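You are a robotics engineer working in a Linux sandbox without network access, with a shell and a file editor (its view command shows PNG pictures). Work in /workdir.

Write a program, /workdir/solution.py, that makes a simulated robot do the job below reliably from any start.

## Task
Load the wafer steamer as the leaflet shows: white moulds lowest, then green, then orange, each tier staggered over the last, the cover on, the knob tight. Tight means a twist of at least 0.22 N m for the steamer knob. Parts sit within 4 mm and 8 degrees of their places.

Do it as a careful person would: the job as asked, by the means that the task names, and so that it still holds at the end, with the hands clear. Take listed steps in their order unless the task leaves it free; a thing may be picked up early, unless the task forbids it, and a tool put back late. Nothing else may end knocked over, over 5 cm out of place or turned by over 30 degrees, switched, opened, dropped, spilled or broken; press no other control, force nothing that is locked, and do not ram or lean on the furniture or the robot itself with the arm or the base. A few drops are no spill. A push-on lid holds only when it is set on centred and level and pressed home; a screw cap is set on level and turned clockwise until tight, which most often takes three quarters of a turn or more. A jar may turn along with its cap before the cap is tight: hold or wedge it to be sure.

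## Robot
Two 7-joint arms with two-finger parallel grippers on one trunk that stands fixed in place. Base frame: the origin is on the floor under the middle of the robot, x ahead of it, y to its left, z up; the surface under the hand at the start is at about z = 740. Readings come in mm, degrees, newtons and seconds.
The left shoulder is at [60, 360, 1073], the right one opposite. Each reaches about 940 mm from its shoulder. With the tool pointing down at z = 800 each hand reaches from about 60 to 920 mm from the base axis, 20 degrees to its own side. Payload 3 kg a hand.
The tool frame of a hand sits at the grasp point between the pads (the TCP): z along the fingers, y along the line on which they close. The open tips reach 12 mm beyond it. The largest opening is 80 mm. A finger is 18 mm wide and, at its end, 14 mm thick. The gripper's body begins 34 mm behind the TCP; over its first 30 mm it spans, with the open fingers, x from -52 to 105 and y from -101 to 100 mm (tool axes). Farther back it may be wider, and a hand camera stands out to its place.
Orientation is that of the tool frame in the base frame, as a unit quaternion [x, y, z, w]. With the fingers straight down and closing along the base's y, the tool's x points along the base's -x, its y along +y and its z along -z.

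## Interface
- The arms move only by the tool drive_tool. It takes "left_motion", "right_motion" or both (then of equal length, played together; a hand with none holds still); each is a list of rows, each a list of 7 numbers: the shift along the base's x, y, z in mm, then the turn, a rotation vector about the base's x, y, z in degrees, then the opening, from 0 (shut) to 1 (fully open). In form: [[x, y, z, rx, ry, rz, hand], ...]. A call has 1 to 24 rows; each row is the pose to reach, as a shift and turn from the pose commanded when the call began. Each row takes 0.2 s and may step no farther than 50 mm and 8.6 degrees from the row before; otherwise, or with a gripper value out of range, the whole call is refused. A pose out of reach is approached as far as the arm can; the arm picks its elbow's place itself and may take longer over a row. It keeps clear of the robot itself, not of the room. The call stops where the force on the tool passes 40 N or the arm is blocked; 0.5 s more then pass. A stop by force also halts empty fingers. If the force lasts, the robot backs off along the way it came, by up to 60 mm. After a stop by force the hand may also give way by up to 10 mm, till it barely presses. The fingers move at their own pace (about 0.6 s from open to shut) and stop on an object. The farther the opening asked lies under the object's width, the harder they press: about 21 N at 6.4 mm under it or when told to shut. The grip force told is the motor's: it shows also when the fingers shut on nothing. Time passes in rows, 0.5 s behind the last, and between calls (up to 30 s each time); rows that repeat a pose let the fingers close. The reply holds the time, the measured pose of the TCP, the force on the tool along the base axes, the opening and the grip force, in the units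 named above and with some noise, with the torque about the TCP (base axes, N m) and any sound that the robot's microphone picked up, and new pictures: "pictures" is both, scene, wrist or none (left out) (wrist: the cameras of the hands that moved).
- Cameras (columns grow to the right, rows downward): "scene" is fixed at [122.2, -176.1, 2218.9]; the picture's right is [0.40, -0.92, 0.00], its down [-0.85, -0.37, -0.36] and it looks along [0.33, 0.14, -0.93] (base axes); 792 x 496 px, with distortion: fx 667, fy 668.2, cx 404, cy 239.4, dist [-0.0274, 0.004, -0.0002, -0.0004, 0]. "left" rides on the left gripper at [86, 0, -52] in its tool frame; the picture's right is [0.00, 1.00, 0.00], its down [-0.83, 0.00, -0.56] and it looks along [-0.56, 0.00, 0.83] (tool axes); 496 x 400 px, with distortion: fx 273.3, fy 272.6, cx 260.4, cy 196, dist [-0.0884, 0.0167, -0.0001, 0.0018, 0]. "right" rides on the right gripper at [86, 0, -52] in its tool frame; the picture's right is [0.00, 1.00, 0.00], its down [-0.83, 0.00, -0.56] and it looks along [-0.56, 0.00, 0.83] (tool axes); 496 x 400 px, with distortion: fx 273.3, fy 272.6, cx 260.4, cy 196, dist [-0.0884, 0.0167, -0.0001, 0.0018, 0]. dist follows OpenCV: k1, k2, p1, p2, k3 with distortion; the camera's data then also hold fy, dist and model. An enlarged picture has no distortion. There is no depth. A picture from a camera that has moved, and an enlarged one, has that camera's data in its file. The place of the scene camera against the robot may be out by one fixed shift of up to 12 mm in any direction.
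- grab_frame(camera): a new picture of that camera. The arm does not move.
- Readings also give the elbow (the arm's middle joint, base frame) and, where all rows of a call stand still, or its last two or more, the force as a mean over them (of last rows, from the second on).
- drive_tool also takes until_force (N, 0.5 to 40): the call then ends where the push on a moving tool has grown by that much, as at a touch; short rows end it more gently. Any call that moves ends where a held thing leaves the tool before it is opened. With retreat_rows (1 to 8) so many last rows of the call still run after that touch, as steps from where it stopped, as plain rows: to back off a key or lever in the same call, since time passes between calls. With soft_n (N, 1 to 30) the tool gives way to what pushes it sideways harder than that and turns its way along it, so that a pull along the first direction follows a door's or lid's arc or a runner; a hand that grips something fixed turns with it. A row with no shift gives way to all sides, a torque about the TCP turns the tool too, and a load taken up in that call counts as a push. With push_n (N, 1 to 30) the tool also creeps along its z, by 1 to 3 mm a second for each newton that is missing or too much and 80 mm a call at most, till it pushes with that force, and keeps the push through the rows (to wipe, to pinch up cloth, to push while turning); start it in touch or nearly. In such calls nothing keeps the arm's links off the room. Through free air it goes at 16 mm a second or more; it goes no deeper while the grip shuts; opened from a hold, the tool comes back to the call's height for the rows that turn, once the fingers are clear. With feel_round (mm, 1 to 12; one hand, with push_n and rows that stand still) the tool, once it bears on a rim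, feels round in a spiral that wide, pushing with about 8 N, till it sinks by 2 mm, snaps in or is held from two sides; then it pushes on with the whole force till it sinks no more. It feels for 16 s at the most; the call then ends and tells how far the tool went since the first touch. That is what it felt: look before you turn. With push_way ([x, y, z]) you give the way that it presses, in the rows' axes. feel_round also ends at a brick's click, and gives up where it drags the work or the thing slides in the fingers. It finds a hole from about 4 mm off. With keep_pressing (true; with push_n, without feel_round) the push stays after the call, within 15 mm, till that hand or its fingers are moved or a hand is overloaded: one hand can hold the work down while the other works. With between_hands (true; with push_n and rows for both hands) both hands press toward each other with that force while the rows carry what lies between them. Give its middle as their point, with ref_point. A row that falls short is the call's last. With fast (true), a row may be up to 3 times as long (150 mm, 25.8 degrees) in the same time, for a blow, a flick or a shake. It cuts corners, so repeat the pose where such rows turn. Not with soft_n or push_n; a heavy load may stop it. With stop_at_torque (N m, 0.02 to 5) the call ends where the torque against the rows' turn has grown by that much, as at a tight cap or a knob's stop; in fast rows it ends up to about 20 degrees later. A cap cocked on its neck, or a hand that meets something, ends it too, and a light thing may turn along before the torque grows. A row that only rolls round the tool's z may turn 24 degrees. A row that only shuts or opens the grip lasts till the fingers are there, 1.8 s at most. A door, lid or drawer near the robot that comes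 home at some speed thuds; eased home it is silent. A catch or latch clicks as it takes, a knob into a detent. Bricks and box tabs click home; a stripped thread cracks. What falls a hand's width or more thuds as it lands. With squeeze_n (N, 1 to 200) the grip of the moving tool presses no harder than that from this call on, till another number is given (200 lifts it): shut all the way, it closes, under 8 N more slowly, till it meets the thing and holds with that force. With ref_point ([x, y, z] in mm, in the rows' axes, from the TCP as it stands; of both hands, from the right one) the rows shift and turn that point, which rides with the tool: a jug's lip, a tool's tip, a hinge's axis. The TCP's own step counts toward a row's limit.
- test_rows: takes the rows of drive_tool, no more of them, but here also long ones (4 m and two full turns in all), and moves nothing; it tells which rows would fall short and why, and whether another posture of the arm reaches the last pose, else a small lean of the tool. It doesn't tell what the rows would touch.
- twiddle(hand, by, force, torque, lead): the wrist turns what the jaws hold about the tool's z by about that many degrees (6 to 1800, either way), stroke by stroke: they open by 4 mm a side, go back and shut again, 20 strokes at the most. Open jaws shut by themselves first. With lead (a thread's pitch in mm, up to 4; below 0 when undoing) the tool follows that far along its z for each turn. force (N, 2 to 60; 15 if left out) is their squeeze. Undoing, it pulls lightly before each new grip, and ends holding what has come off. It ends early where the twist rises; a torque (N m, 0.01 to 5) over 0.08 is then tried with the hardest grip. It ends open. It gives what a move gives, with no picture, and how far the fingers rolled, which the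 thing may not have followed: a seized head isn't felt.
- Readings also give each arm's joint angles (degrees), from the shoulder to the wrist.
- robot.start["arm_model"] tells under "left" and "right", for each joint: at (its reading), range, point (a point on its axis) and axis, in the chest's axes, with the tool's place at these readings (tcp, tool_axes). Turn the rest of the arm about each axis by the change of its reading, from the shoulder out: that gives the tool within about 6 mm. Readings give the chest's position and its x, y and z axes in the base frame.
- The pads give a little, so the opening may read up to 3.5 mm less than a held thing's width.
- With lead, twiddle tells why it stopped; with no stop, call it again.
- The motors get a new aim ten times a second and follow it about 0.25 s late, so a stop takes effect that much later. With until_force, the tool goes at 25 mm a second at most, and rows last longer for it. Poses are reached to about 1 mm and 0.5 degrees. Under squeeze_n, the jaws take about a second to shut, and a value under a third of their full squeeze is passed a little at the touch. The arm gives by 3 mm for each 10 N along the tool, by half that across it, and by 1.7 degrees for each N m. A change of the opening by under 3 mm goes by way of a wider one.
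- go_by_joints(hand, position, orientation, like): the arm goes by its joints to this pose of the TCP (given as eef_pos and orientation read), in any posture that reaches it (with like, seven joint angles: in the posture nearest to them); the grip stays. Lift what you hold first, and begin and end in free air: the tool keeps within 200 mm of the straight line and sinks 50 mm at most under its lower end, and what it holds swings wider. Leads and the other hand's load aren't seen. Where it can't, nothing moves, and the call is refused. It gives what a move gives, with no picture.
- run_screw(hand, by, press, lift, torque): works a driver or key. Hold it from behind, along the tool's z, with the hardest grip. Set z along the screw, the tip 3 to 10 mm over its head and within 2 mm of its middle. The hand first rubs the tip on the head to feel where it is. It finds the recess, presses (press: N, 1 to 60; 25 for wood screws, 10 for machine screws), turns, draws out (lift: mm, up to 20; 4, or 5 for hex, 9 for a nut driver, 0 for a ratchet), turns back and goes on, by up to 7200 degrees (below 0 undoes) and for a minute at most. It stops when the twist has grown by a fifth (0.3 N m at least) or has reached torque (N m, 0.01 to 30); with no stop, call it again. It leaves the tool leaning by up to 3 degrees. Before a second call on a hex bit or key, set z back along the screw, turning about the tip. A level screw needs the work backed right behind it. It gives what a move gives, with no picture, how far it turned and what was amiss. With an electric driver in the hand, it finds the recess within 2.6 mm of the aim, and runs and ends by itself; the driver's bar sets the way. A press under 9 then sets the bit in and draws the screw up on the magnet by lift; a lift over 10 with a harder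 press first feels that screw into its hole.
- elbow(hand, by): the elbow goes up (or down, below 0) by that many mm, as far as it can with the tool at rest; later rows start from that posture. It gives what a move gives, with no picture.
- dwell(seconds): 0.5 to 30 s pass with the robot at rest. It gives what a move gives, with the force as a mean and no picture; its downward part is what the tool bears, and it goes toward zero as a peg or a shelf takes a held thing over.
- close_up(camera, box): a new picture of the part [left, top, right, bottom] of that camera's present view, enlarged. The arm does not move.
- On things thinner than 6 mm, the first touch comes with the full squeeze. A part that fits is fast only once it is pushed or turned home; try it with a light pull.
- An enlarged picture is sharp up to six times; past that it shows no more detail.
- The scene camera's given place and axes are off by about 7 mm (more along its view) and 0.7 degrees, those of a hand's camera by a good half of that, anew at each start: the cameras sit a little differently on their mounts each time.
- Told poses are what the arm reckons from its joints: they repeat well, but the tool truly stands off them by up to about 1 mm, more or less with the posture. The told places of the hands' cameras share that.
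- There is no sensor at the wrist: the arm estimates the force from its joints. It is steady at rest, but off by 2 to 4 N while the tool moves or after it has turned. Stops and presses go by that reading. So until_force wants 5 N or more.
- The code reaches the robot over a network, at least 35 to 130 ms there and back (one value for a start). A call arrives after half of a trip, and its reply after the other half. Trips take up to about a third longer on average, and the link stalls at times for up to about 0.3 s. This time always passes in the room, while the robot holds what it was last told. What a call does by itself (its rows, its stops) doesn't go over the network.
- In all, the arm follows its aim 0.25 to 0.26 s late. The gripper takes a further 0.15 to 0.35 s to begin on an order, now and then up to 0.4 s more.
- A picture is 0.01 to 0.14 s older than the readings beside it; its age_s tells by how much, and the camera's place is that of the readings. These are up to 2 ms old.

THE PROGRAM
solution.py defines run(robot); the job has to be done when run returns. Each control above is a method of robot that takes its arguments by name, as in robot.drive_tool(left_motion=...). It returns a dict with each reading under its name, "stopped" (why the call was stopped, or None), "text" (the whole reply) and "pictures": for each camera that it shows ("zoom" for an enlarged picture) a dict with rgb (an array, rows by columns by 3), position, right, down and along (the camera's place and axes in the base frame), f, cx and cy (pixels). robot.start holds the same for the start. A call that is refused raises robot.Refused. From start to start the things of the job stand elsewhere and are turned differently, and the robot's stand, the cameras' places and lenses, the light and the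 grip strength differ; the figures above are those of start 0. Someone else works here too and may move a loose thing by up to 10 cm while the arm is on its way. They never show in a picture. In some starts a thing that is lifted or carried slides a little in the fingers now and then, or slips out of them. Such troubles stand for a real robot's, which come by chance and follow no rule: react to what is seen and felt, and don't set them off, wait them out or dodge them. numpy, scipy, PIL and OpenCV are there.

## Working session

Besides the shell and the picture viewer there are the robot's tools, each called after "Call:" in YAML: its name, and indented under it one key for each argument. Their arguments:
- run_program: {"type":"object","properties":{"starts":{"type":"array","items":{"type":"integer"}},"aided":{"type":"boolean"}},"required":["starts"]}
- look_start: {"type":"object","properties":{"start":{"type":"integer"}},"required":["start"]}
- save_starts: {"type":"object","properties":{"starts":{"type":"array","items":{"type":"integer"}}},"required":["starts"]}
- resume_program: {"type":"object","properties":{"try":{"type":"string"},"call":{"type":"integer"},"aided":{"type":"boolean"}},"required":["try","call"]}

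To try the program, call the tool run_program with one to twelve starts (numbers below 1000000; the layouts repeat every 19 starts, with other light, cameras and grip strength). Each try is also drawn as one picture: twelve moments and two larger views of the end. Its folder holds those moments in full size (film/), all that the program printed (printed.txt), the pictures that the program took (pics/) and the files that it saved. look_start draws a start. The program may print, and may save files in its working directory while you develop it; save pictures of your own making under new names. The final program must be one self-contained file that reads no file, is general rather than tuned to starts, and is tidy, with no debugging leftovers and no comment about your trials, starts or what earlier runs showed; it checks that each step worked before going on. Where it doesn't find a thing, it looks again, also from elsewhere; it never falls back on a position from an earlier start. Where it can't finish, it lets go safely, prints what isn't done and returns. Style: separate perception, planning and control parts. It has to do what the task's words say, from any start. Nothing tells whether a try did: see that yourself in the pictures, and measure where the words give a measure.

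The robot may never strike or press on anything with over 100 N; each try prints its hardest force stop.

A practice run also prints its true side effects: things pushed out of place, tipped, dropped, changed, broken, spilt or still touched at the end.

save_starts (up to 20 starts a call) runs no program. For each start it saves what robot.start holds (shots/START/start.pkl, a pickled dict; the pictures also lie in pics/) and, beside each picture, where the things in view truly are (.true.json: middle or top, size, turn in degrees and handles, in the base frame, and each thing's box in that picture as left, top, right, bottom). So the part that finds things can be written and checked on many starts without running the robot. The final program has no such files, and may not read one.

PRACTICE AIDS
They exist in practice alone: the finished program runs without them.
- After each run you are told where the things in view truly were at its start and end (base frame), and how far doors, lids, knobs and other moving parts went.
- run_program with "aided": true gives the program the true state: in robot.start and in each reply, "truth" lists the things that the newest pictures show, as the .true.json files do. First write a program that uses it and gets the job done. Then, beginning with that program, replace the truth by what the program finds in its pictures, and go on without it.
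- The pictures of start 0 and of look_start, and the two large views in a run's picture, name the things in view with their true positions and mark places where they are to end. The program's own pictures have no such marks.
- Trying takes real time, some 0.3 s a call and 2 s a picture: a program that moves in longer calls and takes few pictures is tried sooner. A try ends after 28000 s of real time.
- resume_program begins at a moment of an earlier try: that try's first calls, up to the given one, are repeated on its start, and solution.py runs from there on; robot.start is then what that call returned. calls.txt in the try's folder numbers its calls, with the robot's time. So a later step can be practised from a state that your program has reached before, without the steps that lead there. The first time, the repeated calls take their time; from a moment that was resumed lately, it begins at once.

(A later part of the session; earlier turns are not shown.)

View /tmp/tiers.png

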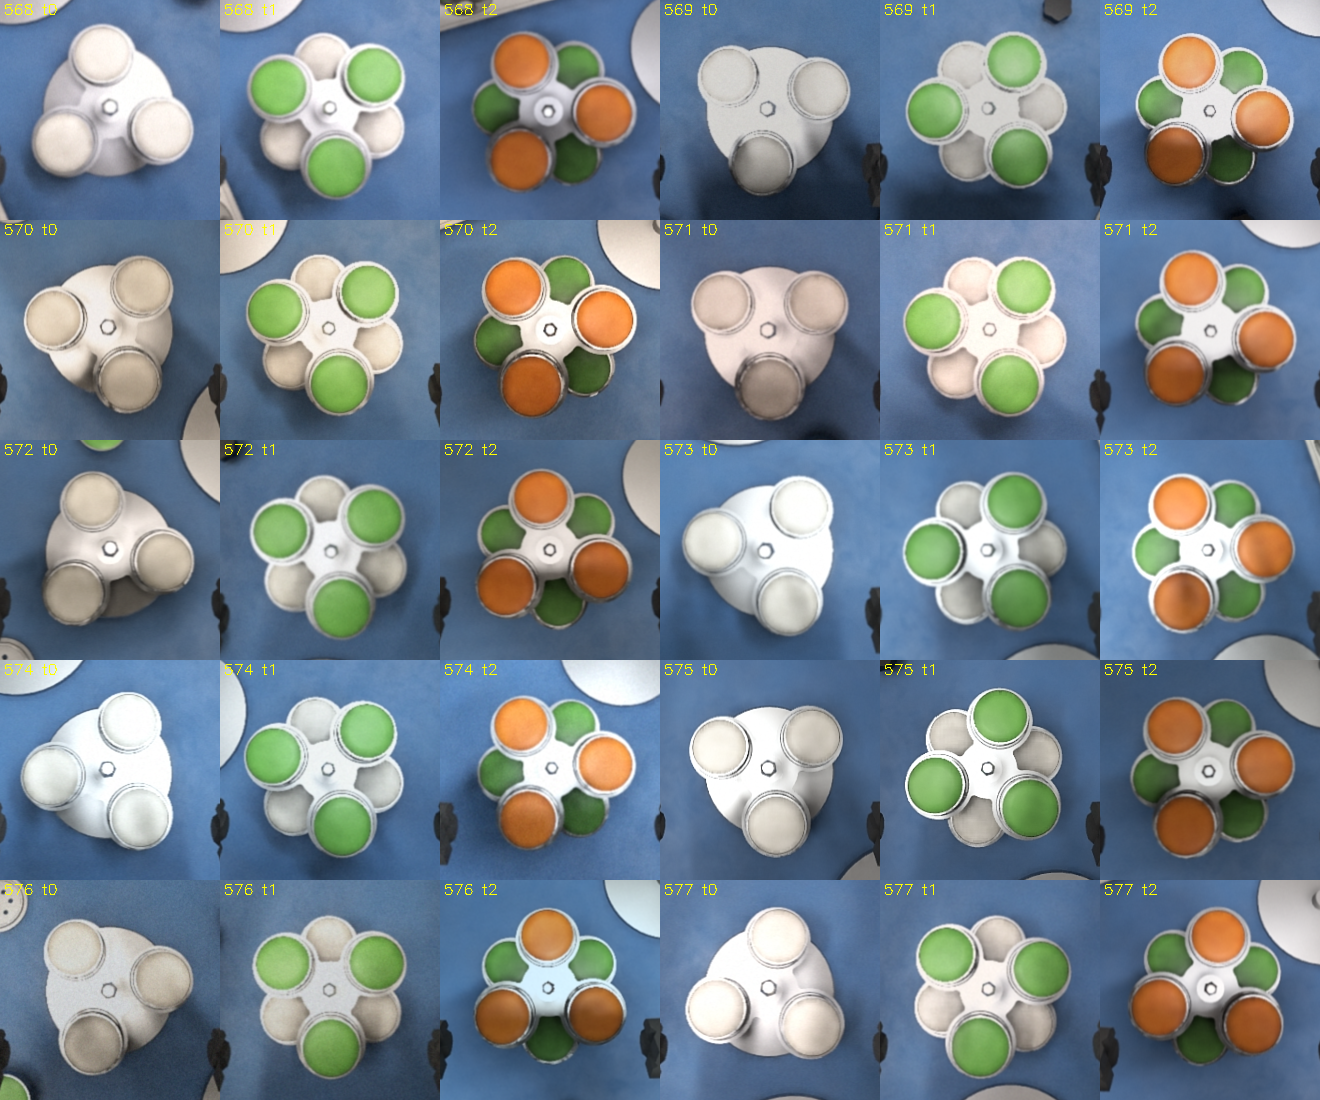

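Call:
run_program:
  starts: [578,579,580,581,582,583,584,585,586,587]

```text
start 578: the program ran to its end; ended at 831 s after 339 calls; force stops 0; side effects: none; picture: runs/055_start578/film.png
truly, at the start (base frame, mm): steamer foot middle [651.0, -52.0, 810.0], turned -103.0 degrees; steamer leaf middle [549.0, 169.0, 756.0], turned -86.0 degrees; white sago mould middle [796.0, -54.0, 749.0], turned 97.0 degrees; white sago mould middle [482.0, -233.0, 749.0], turned -171.0 degrees; white sago mould middle [487.0, -431.0, 749.0], turned 41.0 degrees; steamer leaf middle [765.0, 160.0, 756.0], turned 15.0 degrees; green sago mould middle [773.0, -534.0, 749.0], turned 26.0 degrees; green sago mould middle [595.0, -210.0, 749.0], turned -91.0 degrees; green sago mould middle [856.0, -413.0, 749.0], turned 170.0 degrees; steamer leaf middle [747.0, 415.0, 756.0], turned 50.0 degrees; orange sago mould middle [524.0, -133.0, 749.0], turned 3.0 degrees; orange sago mould middle [537.0, -324.0, 749.0], turned 74.0 degrees; orange sago mould middle [596.0, -585.0, 749.0], turned 137.0 degrees; drip cover middle [746.0, -268.0, 751.0], turned -86.0 degrees; steamer knob middle [490.0, 1.0, 750.0], turned -100.0 degrees
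truly, at the end (base frame, mm): steamer foot middle [652.0, -50.0, 810.0], turned -106.0 degrees; steamer leaf middle [649.0, -38.0, 774.0], turned -166.0 degrees; white sago mould middle [616.0, -83.0, 770.0], turned 94.0 degrees; white sago mould middle [699.0, -64.0, 770.0], turned 135.0 degrees; steamer leaf middle [642.0, -58.0, 838.0], turned -47.0 degrees; green sago mould middle [604.0, -34.0, 802.0], turned 22.0 degrees; green sago mould middle [689.0, -17.0, 802.0], turned -95.0 degrees; green sago mould middle [662.0, -99.0, 802.0], turned -23.0 degrees; steamer leaf middle [654.0, -62.0, 806.0], turned 12.0 degrees; orange sago mould middle [615.0, -83.0, 834.0], turned 0.0 degrees; orange sago mould middle [640.0, 0.0, 834.0], turned 134.0 degrees; drip cover middle [652.0, -50.0, 859.0], turned -93.0 degrees; steamer knob middle [652.0, -50.0, 880.0], turned -138.0 degrees
The knob went 22 degrees past the cover; its last twist read 0.40 N m.
The steamer is loaded and its knob is tight.

start 579: the program ran to its end; ended at 971 s after 412 calls; force stops 0; side effects: none; picture: runs/055_start579/film.png
truly, at the start (base frame, mm): steamer foot middle [763.0, 121.0, 810.0], turned -91.0 degrees; steamer leaf middle [639.0, 321.0, 756.0], turned -83.0 degrees; white sago mould middle [678.0, -24.0, 749.0], turned -36.0 degrees; white sago mould middle [572.0, -333.0, 749.0], turned 105.0 degrees; white sago mould middle [674.0, -191.0, 749.0], turned -7.0 degrees; steamer leaf middle [827.0, 316.0, 756.0], turned 3.0 degrees; green sago mould middle [633.0, 127.0, 749.0], turned 38.0 degrees; green sago mould middle [914.0, -246.0, 749.0], turned -166.0 degrees; green sago mould middle [764.0, -276.0, 749.0], turned -104.0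 degrees; steamer leaf middle [751.0, 521.0, 756.0], turned 82.0 degrees; orange sago mould middle [654.0, -116.0, 749.0], turned 4.0 degrees; orange sago mould middle [657.0, -274.0, 749.0], turned 52.0 degrees; orange sago mould middle [815.0, -386.0, 749.0], turned 109.0 degrees; drip cover middle [854.0, -76.0, 751.0], turned -91.0 degrees; steamer knob middle [900.0, 155.0, 750.0], turned 99.0 degrees
truly, at the end (base frame, mm): steamer foot middle [767.0, 119.0, 810.0], turned -94.0 degrees; steamer leaf middle [754.0, 120.0, 806.0], turned -94.0 degrees; white sago mould middle [817.0, 117.0, 770.0], turned -38.0 degrees; white sago mould middle [740.0, 76.0, 770.0], turned -118.0 degrees; white sago mould middle [743.0, 162.0, 770.0], turned -30.0 degrees; steamer leaf middle [760.0, 108.0, 774.0], turned -32.0 degrees; green sago mould middle [795.0, 160.0, 802.0], turned 35.0 degrees; green sago mould middle [788.0, 74.0, 802.0], turned 150.0 degrees; green sago mould middle [717.0, 122.0, 802.0], turned -2.0 degrees; steamer leaf middle [779.0, 118.0, 838.0], turned 86.0 degrees; orange sago mould middle [745.0, 163.0, 834.0], turned 1.0 degrees; drip cover middle [767.0, 119.0, 859.0], turned -74.0 degrees; steamer knob middle [767.0, 119.0, 880.0], turned 16.0 degrees
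The knob went 16 degrees past the cover; its last twist read 0.36 N m.
The steamer is loaded and its knob is tight.

start 580: the program ran to its end; ended at 917 s after 399 calls; force stops 0; side effects: none; picture: runs/055_start580/film.png
truly, at the start (base frame, mm): steamer foot middle [655.0, 50.0, 810.0], turned -90.0 degrees; steamer leaf middle [538.0, 248.0, 756.0], turned -80.0 degrees; white sago mould middle [485.0, 14.0, 749.0], turned 48.0 degrees; white sago mould middle [551.0, -435.0, 749.0], turned 44.0 degrees; white sago mould middle [504.0, -257.0, 749.0], turned -86.0 degrees; steamer leaf middle [724.0, 248.0, 756.0], turned -47.0 degrees; green sago mould middle [473.0, -183.0, 749.0], turned -92.0 degrees; green sago mould middle [535.0, -72.0, 749.0], turned 12.0 degrees; green sago mould middle [795.0, -391.0, 749.0], turned -119.0 degrees; steamer leaf middle [552.0, 484.0, 756.0], turned 170.0 degrees; orange sago mould middle [590.0, -223.0, 749.0], turned -69.0 degrees; orange sago mould middle [599.0, -308.0, 749.0], turned 91.0 degrees; orange sago mould middle [701.0, -343.0, 749.0], turned -176.0 degrees; drip cover middle [747.0, -178.0, 751.0], turned -102.0 degrees; steamer knob middle [519.0, 96.0, 750.0], turned 168.0 degrees; leaflet middle [976.0, 134.0, 873.0], turned -89.0 degrees
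truly, at the end (base frame, mm): steamer foot middle [666.0, 100.0, 810.0], turned -102.0 degrees; steamer leaf middle [658.0, 90.0, 774.0], turned -42.0 degrees; white sago mould middle [633.0, 61.0, 770.0], turned -117.0 degrees; white sago mould middle [651.0, 147.0, 770.0], turned -96.0 degrees; steamer leaf middle [654.0, 102.0, 806.0], turned -102.0 degrees; green sago mould middle [701.0, 136.0, 802.0], turned -93.0 degrees; green sago mould middle [619.0, 110.0, 802.0], turned 1.0 degrees; steamer leaf middle [663.0, 111.0, 838.0], turned -163.0 degrees; orange sago mould middle [715.0, 88.0, 834.0], turned 108.0 degrees; orange sago mould middle [633.0, 63.0, 834.0], turned 20.0 degrees; orange sago mould middle [651.0, 148.0, 834.0], turned 172.0 degrees; drip cover middle [667.0, 99.0, 859.0], turned -114.0 degrees; steamer knob middle [666.0, 100.0, 880.0], turned 127.0 degrees
orange mould 1: the mould left the fingers
The knob went 26 degrees past the cover; its last twist read 0.26 N m.
The steamer is loaded and its knob is tight.

start 581: the program ran to its end; ended at 892 s after 384 calls; force stops 0; side effects: none; picture: runs/055_start581/film.png
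truly, at the start (base frame, mm): steamer foot middle [638.0, -44.0, 810.0], turned -87.0 degrees; steamer leaf middle [471.0, 70.0, 756.0], turned 178.0 degrees; white sago mould middle [508.0, -76.0, 749.0], turned 71.0 degrees; white sago mould middle [620.0, -586.0, 749.0], turned -8.0 degrees; white sago mould middle [433.0, -403.0, 749.0], turned -109.0 degrees; steamer leaf middle [681.0, 185.0, 756.0], turned -42.0 degrees; green sago mould middle [454.0, -298.0, 749.0], turned -96.0 degrees; green sago mould middle [481.0, -188.0, 749.0], turned -72.0 degrees; green sago mould middle [640.0, -422.0, 749.0], turned 21.0 degrees; steamer leaf middle [612.0, 419.0, 756.0], turned 65.0 degrees; orange sago mould middle [538.0, -270.0, 749.0], turned -79.0 degrees; orange sago mould middle [517.0, -383.0, 749.0], turned 162.0 degrees; orange sago mould middle [453.0, -552.0, 749.0], turned 114.0 degrees; drip cover middle [685.0, -238.0, 751.0], turned 8.0 degrees; steamer knob middle [415.0, -58.0, 750.0], turned -35.0 degrees; leaflet middle [953.0, 2.0, 873.0], turned -88.0 degrees
truly, at the end (base frame, mm): steamer foot middle [641.0, -44.0, 810.0], turned -92.0 degrees; steamer leaf middle [635.0, -33.0, 774.0], turned -153.0 degrees; white sago mould middle [692.0, -46.0, 770.0], turned 65.0 degrees; white sago mould middle [618.0, 1.0, 770.0], turned 128.0 degrees; white sago mould middle [614.0, -86.0, 770.0], turned -175.0 degrees; steamer leaf middle [628.0, -43.0, 806.0], turned -93.0 degrees; green sago mould middle [591.0, -41.0, 802.0], turned -101.0 degrees; green sago mould middle [669.0, -2.0, 802.0], turned -68.0 degrees; green sago mould middle [663.0, -89.0, 802.0], turned 16.0 degrees; steamer leaf middle [653.0, -44.0, 838.0], turned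 88.0 degrees; orange sago mould middle [618.0, 0.0, 834.0], turned -124.0 degrees; drip cover middle [641.0, -43.0, 859.0], turned 3.0 degrees; steamer knob middle [641.0, -44.0, 880.0], turned -69.0 degrees
white mould 2: the mould met something above its seat
The knob went 20 degrees past the cover; its last twist read 0.39 N m.
The steamer is loaded and its knob is tight.

start 582: the program ran to its end; ended at 930 s after 397 calls; force stops 0; side effects: none; picture: runs/055_start582/film.png
truly, at the start (base frame, mm): steamer foot middle [707.0, -45.0, 810.0], turned -92.0 degrees; steamer leaf middle [582.0, 154.0, 756.0], turned -78.0 degrees; white sago mould middle [602.0, -290.0, 749.0], turned -151.0 degrees; white sago mould middle [803.0, -435.0, 749.0], turned -49.0 degrees; white sago mould middle [532.0, -110.0, 749.0], turned 108.0 degrees; steamer leaf middle [786.0, 161.0, 756.0], turned -42.0 degrees; green sago mould middle [519.0, -204.0, 749.0], turned 117.0 degrees; green sago mould middle [639.0, -182.0, 749.0], turned 129.0 degrees; green sago mould middle [732.0, -536.0, 749.0], turned 135.0 degrees; steamer leaf middle [758.0, 386.0, 756.0], turned 100.0 degrees; orange sago mould middle [601.0, -564.0, 749.0], turned 155.0 degrees; orange sago mould middle [546.0, -451.0, 749.0], turned -162.0 degrees; orange sago mould middle [643.0, -410.0, 749.0], turned 122.0 degrees; drip cover middle [798.0, -243.0, 751.0], turned -89.0 degrees; steamer knob middle [574.0, -11.0, 750.0], turned 57.0 degrees
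truly, at the end (base frame, mm): steamer foot middle [710.0, -43.0, 810.0], turned -97.0 degrees; steamer leaf middle [722.0, -45.0, 774.0], turned 83.0 degrees; white sago mould middle [679.0, -83.0, 770.0], turned 154.0 degrees; white sago mould middle [760.0, -50.0, 770.0], turned -54.0 degrees; white sago mould middle [691.0, 3.0, 770.0], turned 113.0 degrees; steamer leaf middle [702.0, -53.0, 838.0], turned -37.0 degrees; green sago mould middle [741.0, -4.0, 802.0], turned 121.0 degrees; green sago mould middle [729.0, -89.0, 802.0], turned 64.0 degrees; green sago mould middle [659.0, -35.0, 802.0], turned 130.0 degrees; steamer leaf middle [714.0, -55.0, 806.0], turned 22.0 degrees; orange sago mould middle [680.0, -82.0, 834.0], turned 121.0 degrees; drip cover middle [709.0, -43.0, 859.0], turned -95.0 degrees; steamer knob middle [710.0, -43.0, 880.0], turned 10.0 degrees
white mould 2: the mould left the fingers
white mould 2: the fingers missed the mould
The knob went 22 degrees past the cover; its last twist read 0.40 N m.
The steamer is loaded and its knob is tight.

start 583: the program ran to its end; ended at 287 s after 103 calls; force stops 0; side effects: none; picture: runs/055_start583/film.png
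truly, at the start (base frame, mm): steamer foot middle [776.0, 38.0, 810.0], turned -175.0 degrees; steamer leaf middle [539.0, 246.0, 756.0], turned -83.0 degrees; white sago mould middle [526.0, -54.0, 749.0], turned -82.0 degrees; white sago mould middle [486.0, -416.0, 749.0], turned -170.0 degrees; white sago mould middle [480.0, -300.0, 749.0], turned -99.0 degrees; steamer leaf middle [733.0, 281.0, 756.0], turned -39.0 degrees; green sago mould middle [547.0, -170.0, 749.0], turned 124.0 degrees; green sago mould middle [663.0, -303.0, 749.0], turned 67.0 degrees; green sago mould middle [639.0, -485.0, 749.0], turned -15.0 degrees; steamer leaf middle [725.0, 499.0, 756.0], turned -81.0 degrees; orange sago mould middle [577.0, -298.0, 749.0], turned 6.0 degrees; orange sago mould middle [851.0, -305.0, 749.0], turned -126.0 degrees; orange sago mould middle [631.0, -384.0, 749.0], turned -7.0 degrees; drip cover middle [707.0, -164.0, 751.0], turned -90.0 degrees; steamer knob middle [612.0, 20.0, 750.0], turned 151.0 degrees
truly, at the end (base frame, mm): steamer foot middle [786.0, 97.0, 810.0], turned -175.0 degrees; steamer leaf middle [539.0, 246.0, 756.0], turned -83.0 degrees; white sago mould middle [526.0, -54.0, 749.0], turned -82.0 degrees; white sago mould middle [486.0, -416.0, 749.0], turned -170.0 degrees; white sago mould middle [480.0, -300.0, 749.0], turned -99.0 degrees; steamer leaf middle [776.0, 89.0, 774.0], turned -54.0 degrees; green sago mould middle [547.0, -170.0, 749.0], turned 124.0 degrees; green sago mould middle [663.0, -303.0, 749.0], turned 67.0 degrees; green sago mould middle [639.0, -485.0, 749.0], turned -15.0 degrees; steamer leaf middle [725.0, 499.0, 756.0], turned -81.0 degrees; orange sago mould middle [577.0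, -298.0, 749.0], turned 6.0 degrees; orange sago mould middle [851.0, -305.0, 749.0], turned -126.0 degrees; orange sago mould middle [631.0, -384.0, 749.0], turned -7.0 degrees; drip cover middle [707.0, -164.0, 751.0], turned -90.0 degrees; steamer knob middle [521.0, 99.0, 750.0], turned 150.0 degrees
white mould 1: a part or its place is out of reach
white mould 1: a part or its place is out of reach
white mould 1: a part or its place is out of reach
white mould 1: a part or its place is out of reach
white mould 1: a part or its place is out of reach
white mould 1: a part or its place is out of reach
white mould 1: a part or its place is out of reach
white mould 1: a part or its place is out of reach
Not done: white mould 1, white mould 2, white mould 3, leaf 2, green mould 1, green mould 2, green mould 3, leaf 3, orange mould 1, orange mould 2, orange mould 3, cover, knob, tightening

start 584: the program ran to its end; ended at 856 s after 372 calls; force stops 0; side effects: none; picture: runs/055_start584/film.png
truly, at the start (base frame, mm): steamer foot middle [740.0, 90.0, 810.0], turned 94.0 degrees; steamer leaf middle [536.0, 272.0, 756.0], turned -86.0 degrees; white sago mould middle [495.0, 102.0, 749.0], turned 83.0 degrees; white sago mould middle [508.0, -167.0, 749.0], turned -83.0 degrees; white sago mould middle [682.0, -399.0, 749.0], turned 110.0 degrees; steamer leaf middle [721.0, 296.0, 756.0], turned -45.0 degrees; green sago mould middle [524.0, -64.0, 749.0], turned 136.0 degrees; green sago mould middle [852.0, -256.0, 749.0], turned 41.0 degrees; green sago mould middle [711.0, -245.0, 749.0], turned 159.0 degrees; steamer leaf middle [638.0, 539.0, 756.0], turned -95.0 degrees; orange sago mould middle [588.0, -150.0, 749.0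], turned -103.0 degrees; orange sago mould middle [473.0, -280.0, 749.0], turned -169.0 degrees; orange sago mould middle [565.0, -279.0, 749.0], turned 23.0 degrees; drip cover middle [734.0, -104.0, 751.0], turned -89.0 degrees; steamer knob middle [621.0, 57.0, 750.0], turned -76.0 degrees
truly, at the end (base frame, mm): steamer foot middle [740.0, 90.0, 810.0], turned 90.0 degrees; steamer leaf middle [728.0, 90.0, 806.0], turned -89.0 degrees; white sago mould middle [714.0, 132.0, 770.0], turned 148.0 degrees; white sago mould middle [791.0, 92.0, 770.0], turned -69.0 degrees; white sago mould middle [718.0, 46.0, 770.0], turned -95.0 degrees; steamer leaf middle [735.0, 79.0, 774.0], turned -28.0 degrees; green sago mould middle [765.0, 134.0, 802.0], turned 134.0 degrees; green sago mould middle [767.0, 48.0, 802.0], turned 149.0 degrees; green sago mould middle [691.0, 89.0, 802.0], turned -143.0 degrees; steamer leaf middle [735.0, 101.0, 838.0], turned -150.0 degrees; drip cover middle [740.0, 89.0, 859.0], turned -133.0 degrees; steamer knob middle [740.0, 90.0, 880.0], turned -117.0 degrees
green mould 3: the mould left the fingers
The knob went 22 degrees past the cover; its last twist read 0.40 N m.
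The steamer is loaded and its knob is tight.

start 585: the program ran to its end; ended at 838 s after 360 calls; force stops 0; side effects: none; picture: runs/055_start585/film.png
truly, at the start (base frame, mm): steamer foot middle [589.0, 90.0, 810.0], turned -94.0 degrees; steamer leaf middle [453.0, 308.0, 756.0], turned -128.0 degrees; white sago mould middle [363.0, 0.0, 749.0], turned -139.0 degrees; white sago mould middle [436.0, -288.0, 749.0], turned 176.0 degrees; white sago mould middle [399.0, -136.0, 749.0], turned -6.0 degrees; steamer leaf middle [680.0, 314.0, 756.0], turned -7.0 degrees; green sago mould middle [528.0, -295.0, 749.0], turned 85.0 degrees; green sago mould middle [490.0, -56.0, 749.0], turned 33.0 degrees; green sago mould middle [498.0, -165.0, 749.0], turned 160.0 degrees; steamer leaf middle [516.0, 524.0, 756.0], turned -14.0 degrees; orange sago mould middle [680.0, -269.0, 749.0], turned 111.0 degrees; orange sago mould middle [360.0, -214.0, 749.0], turned -104.0 degrees; orange sago mould middle [553.0, -399.0, 749.0], turned 145.0 degrees; drip cover middle [656.0, -113.0, 751.0], turned -95.0 degrees; steamer knob middle [375.0, 121.0, 750.0], turned -63.0 degrees; leaflet middle [902.0, 1.0, 873.0], turned -91.0 degrees
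truly, at the end (base frame, mm): steamer foot middle [590.0, 89.0, 810.0], turned -96.0 degrees; steamer leaf middle [585.0, 101.0, 774.0], turned -155.0 degrees; white sago mould middle [569.0, 135.0, 770.0], turned -130.0 degrees; white sago mould middle [561.0, 48.0, 770.0], turned -102.0 degrees; white sago mould middle [640.0, 84.0, 770.0], turned 22.0 degrees; steamer leaf middle [595.0, 78.0, 806.0], turned 24.0 degrees; green sago mould middle [610.0, 43.0, 802.0], turned 84.0 degrees; green sago mould middle [540.0, 94.0, 802.0], turned 11.0 degrees; green sago mould middle [619.0, 129.0, 802.0], turned 156.0 degrees; steamer leaf middle [583.0, 79.0, 838.0], turned -35.0 degrees; orange sago mould middle [568.0, 134.0, 834.0], turned -109.0 degrees; drip cover middle [590.0, 89.0, 859.0], turned -97.0 degrees; steamer knob middle [590.0, 89.0, 880.0], turned -95.0 degrees
leaf 3: the leaf left the fingers
The knob went 22 degrees past the cover; its last twist read 0.35 N m.
The steamer is loaded and its knob is tight.

start 586: the program ran to its end; ended at 864 s after 355 calls; force stops 0; side effects: none; picture: runs/055_start586/film.png
truly, at the start (base frame, mm): steamer foot middle [563.0, 119.0, 810.0], turned -93.0 degrees; steamer leaf middle [452.0, 336.0, 756.0], turned -94.0 degrees; white sago mould middle [367.0, -1.0, 749.0], turned -23.0 degrees; white sago mould middle [380.0, -82.0, 749.0], turned -168.0 degrees; white sago mould middle [358.0, 147.0, 749.0], turned 100.0 degrees; steamer leaf middle [652.0, 346.0, 756.0], turned 79.0 degrees; green sago mould middle [449.0, 151.0, 749.0], turned -3.0 degrees; green sago mould middle [473.0, -61.0, 749.0], turned -64.0 degrees; green sago mould middle [660.0, -211.0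, 749.0], turned 77.0 degrees; steamer leaf middle [608.0, 616.0, 756.0], turned -171.0 degrees; orange sago mould middle [484.0, -210.0, 749.0], turned 55.0 degrees; orange sago mould middle [393.0, -275.0, 749.0], turned -62.0 degrees; orange sago mould middle [647.0, -315.0, 749.0], turned -141.0 degrees; drip cover middle [624.0, -75.0, 751.0], turned -90.0 degrees; steamer knob middle [703.0, 72.0, 750.0], turned -90.0 degrees; leaflet middle [881.0, 193.0, 873.0], turned -98.0 degrees
truly, at the end (base frame, mm): steamer foot middle [656.0, 158.0, 810.0], turned -96.0 degrees; steamer leaf middle [644.0, 159.0, 806.0], turned -96.0 degrees; white sago mould middle [636.0, 204.0, 770.0], turned 72.0 degrees; white sago mould middle [706.0, 153.0, 770.0], turned -162.0 degrees; white sago mould middle [626.0, 118.0, 770.0], turned -175.0 degrees; steamer leaf middle [668.0, 157.0, 774.0], turned 84.0 degrees; green sago mould middle [607.0, 164.0, 802.0], turned -7.0 degrees; steamer leaf middle [651.0, 169.0, 838.0], turned -156.0 degrees; drip cover middle [656.0, 158.0, 859.0], turned -96.0 degrees; steamer knob middle [656.0, 158.0, 880.0], turned -138.0 degrees
The knob went 22 degrees past the cover; its last twist read 0.33 N m.
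The steamer is loaded and its knob is tight.

start 587: the program ran to its end; ended at 853 s after 365 calls; force stops 0; side effects: none; picture: runs/055_start587/film.png
truly, at the start (base frame, mm): steamer foot middle [710.0, 46.0, 810.0], turned 157.0 degrees; steamer leaf middle [484.0, 285.0, 756.0], turned -76.0 degrees; white sago mould middle [435.0, 27.0, 749.0], turned 19.0 degrees; white sago mould middle [471.0, -216.0, 749.0], turned -109.0 degrees; white sago mould middle [540.0, 84.0, 749.0], turned 138.0 degrees; steamer leaf middle [704.0, 270.0, 756.0], turned -25.0 degrees; green sago mould middle [431.0, -69.0, 749.0], turned 158.0 degrees; green sago mould middle [553.0, -28.0, 749.0], turned 140.0 degrees; green sago mould middle [538.0, -305.0, 749.0], turned 74.0 degrees; steamer leaf middle [608.0, 521.0, 756.0], turned -24.0 degrees; orange sago mould middle [639.0, -325.0, 749.0], turned -53.0 degrees; orange sago mould middle [559.0, -440.0, 749.0], turned 166.0 degrees; orange sago mould middle [432.0, -351.0, 749.0], turned -5.0 degrees; drip cover middle [714.0, -157.0, 751.0], turned 4.0 degrees
truly, at the end (base frame, mm): steamer foot middle [713.0, 45.0, 810.0], turned 155.0 degrees; steamer leaf middle [701.0, 44.0, 806.0], turned -85.0 degrees; white sago mould middle [763.0, 49.0, 770.0], turned -81.0 degrees; white sago mould middle [685.0, 86.0, 770.0], turned 175.0 degrees; steamer leaf middle [708.0, 34.0, 774.0], turned -25.0 degrees; green sago mould middle [664.0, 40.0, 802.0], turned 101.0 degrees; green sago mould middle [735.0, 90.0, 802.0], turned 148.0 degrees; green sago mould middle [742.0, 5.0, 802.0], turned 51.0 degrees; steamer leaf middle [708.0, 34.0, 838.0], turned -25.0 degrees;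 orange sago mould middle [686.0, 86.0, 834.0], turned -28.0 degrees; drip cover middle [713.0, 46.0, 859.0], turned 1.0 degrees; steamer knob middle [713.0, 45.0, 880.0], turned 16.0 degrees
green mould 2: the mould left the fingers
The knob went 16 degrees past the cover; its last twist read 0.34 N m.
The steamer is loaded and its knob is tight.
```

View /workdir/runs/055_start583/film.png

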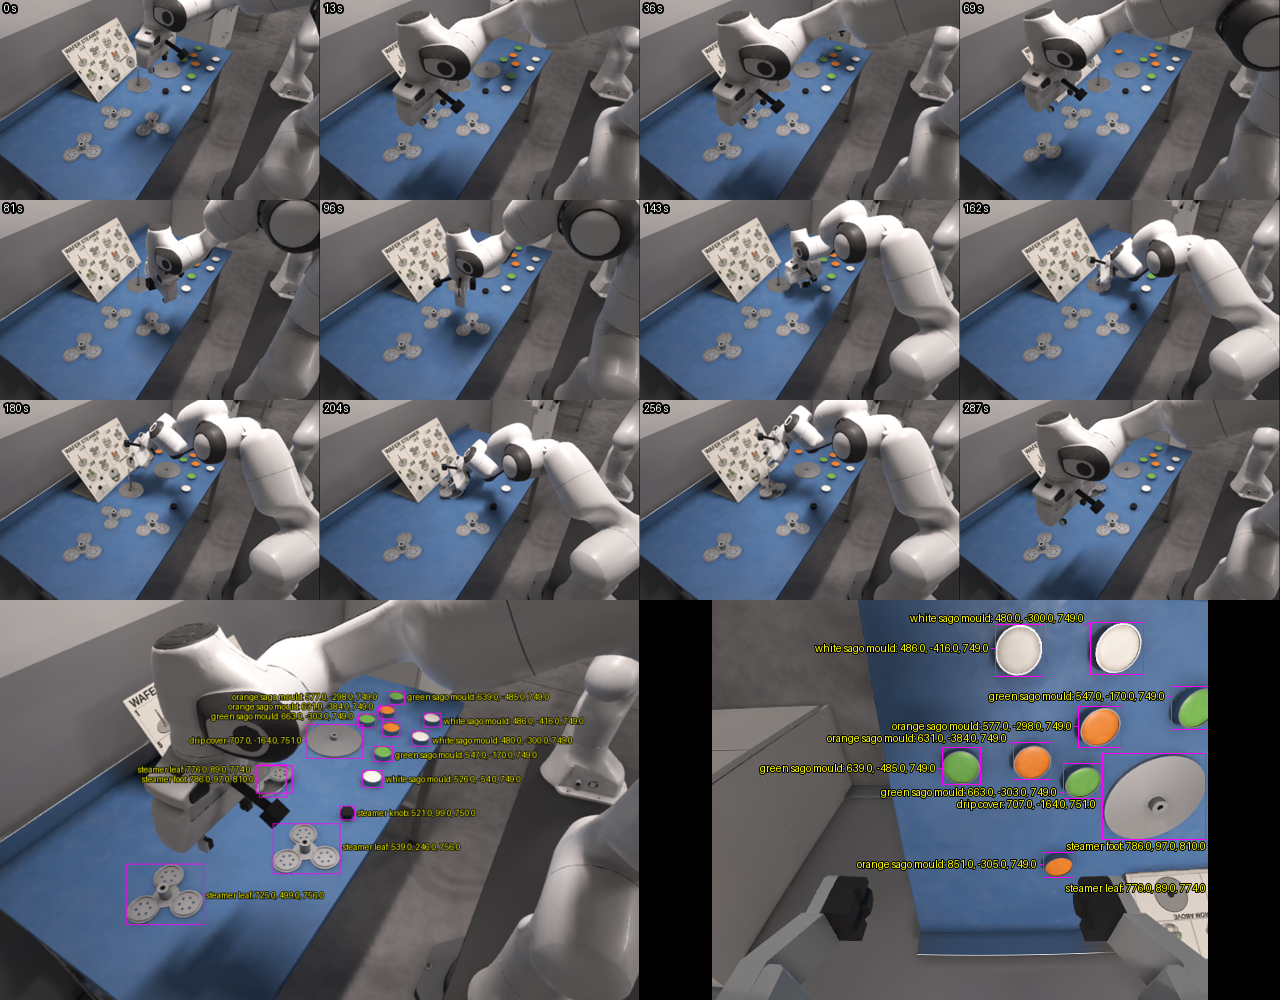

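```bash
cd /workdir && cat runs/055_start583/calls.txt | cut -c1-220 && ls runs/055_start583 runs/055_start583/pics | head -100; wc src/*.py
```

```text
1 2.4 s drive_tool
2 5.0 s drive_tool
3 5.7 s drive_tool
4 8.7 s drive_tool
5 9.4 s drive_tool
6 12.8 s drive_tool
7 13.6 s drive_tool
8 16.4 s drive_tool
9 17.2 s drive_tool
10 20.7 s drive_tool
11 21.4 s drive_tool
12 23.4 s drive_tool
13 24.2 s drive_tool
14 28.4 s drive_tool
15 29.2 s drive_tool
16 32.6 s drive_tool
17 33.4 s drive_tool
18 35.8 s drive_tool
19 36.6 s drive_tool
20 62.6 s drive_tool
21 64.4 s drive_tool
22 65.3 s drive_tool
23 68.7 s drive_tool
24 70.2 s drive_tool
25 73.6 s drive_tool
26 74.3 s drive_tool
27 77.0 s drive_tool
28 77.8 s drive_tool
29 80.9 s drive_tool
30 81.6 s drive_tool
31 83.7 s drive_tool
32 84.4 s drive_tool
33 88.6 s drive_tool
34 89.4 s drive_tool
35 92.8 s drive_tool
36 93.6 s drive_tool
37 95.8 s drive_tool
38 96.5 s drive_tool
39 127.0 s drive_tool
40 127.8 s drive_tool
41 128.6 s drive_tool
42 129.3 s drive_tool
43 129.4 s close_up
44 134.9 s drive_tool
45 135.7 s drive_tool
46 137.4 s drive_tool
47 139.5 s drive_tool
48 141.2 s drive_tool
49 142.9 s drive_tool
50 143.7 s drive_tool
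51 143.8 s close_up
52 145.9 s drive_tool
53 149.1 s drive_tool
54 150.2 s drive_tool
55 152.2 s drive_tool
56 156.4 s drive_tool
57 161.8 s drive_tool
58 163.2 s drive_tool
59 166.1 s drive_tool
60 167.3 s drive_tool
61 169.4 s drive_tool
62 170.9 s drive_tool
63 171.6 s drive_tool
64 173.3 s drive_tool
65 174.1 s drive_tool
66 174.9 s drive_tool
67 175.7 s drive_tool
68 175.8 s close_up
69 177.7 s drive_tool
70 178.6 s drive_tool
71 179.3 s drive_tool
72 180.1 s drive_tool
73 180.2 s close_up
74 183.0 s drive_tool
75 183.7 s drive_tool
76 185.6 s drive_tool
77 187.7 s drive_tool
78 188.9 s drive_tool
79 190.6 s drive_tool
80 191.4 s drive_tool
81 195.0 s drive_tool
82 195.8 s drive_tool
83 197.7 s drive_tool
84 203.8 s drive_tool
85 204.9 s drive_tool
86 207.3 s drive_tool
87 208.1 s drive_tool
88 219.4 s drive_tool
89 220.8 s drive_tool
90 229.0 s drive_tool
91 229.8 s drive_tool
92 237.9 s drive_tool
93 238.6 s drive_tool
94 246.8 s drive_tool
95 247.6 s drive_tool
96 255.6 s drive_tool
97 256.3 s drive_tool
98 264.8 s drive_tool
99 265.5 s drive_tool
100 273.3 s drive_tool
101 274.1 s drive_tool
102 282.4 s drive_tool
103 287.4 s drive_tool
runs/055_start583:
calls.txt
film
film.png
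pics
printed.txt
solution.py

runs/055_start583/pics:
000_left.json
000_left.png
000_right.json
000_right.png
000_scene.json
000_scene.png
003_right.json
003_right.png
006_right.json
006_right.png
009_right.json
009_right.png
011_right.json
011_right.png
014_right.json
014_right.png
016_right.json
016_right.png
019_right.json
019_right.png
021_right.json
021_right.png
024_right.json
024_right.png
028_left.json
028_left.png
031_left.json
031_left.png
033_left.json
033_left.png
036_left.json
036_left.png
039_left.json
039_left.png
041_left.json
041_left.png
044_left.json
044_left.png
046_left.json
046_left.png
049_left.json
049_left.png
052_left.json
052_left.png
055_zoom.json
055_zoom.png
058_left.json
058_left.png
065_zoom.json
065_zoom.png
080_left.json
080_left.png
082_left.json
082_left.png
085_zoom.json
085_zoom.png
087_left.json
087_left.png
091_zoom.json
091_zoom.png
093_left.json
093_left.png
099_left.json
099_left.png
101_left.json
101_left.png
107_left.json
107_left.png
110_left.json
110_left.png
112_left.json
112_left.png
115_left.json
115_left.png
117_left.json
117_left.png
120_left.json
120_left.png
122_left.json
122_left.png
125_left.json
125_left.png
   255   1185   9571 src/0_head.py
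   632   3812  31822 src/1_perception.py
   565   3227  28571 src/2_planning.py
   816   4107  41061 src/3_control.py
  2268  12331 111025 total
```

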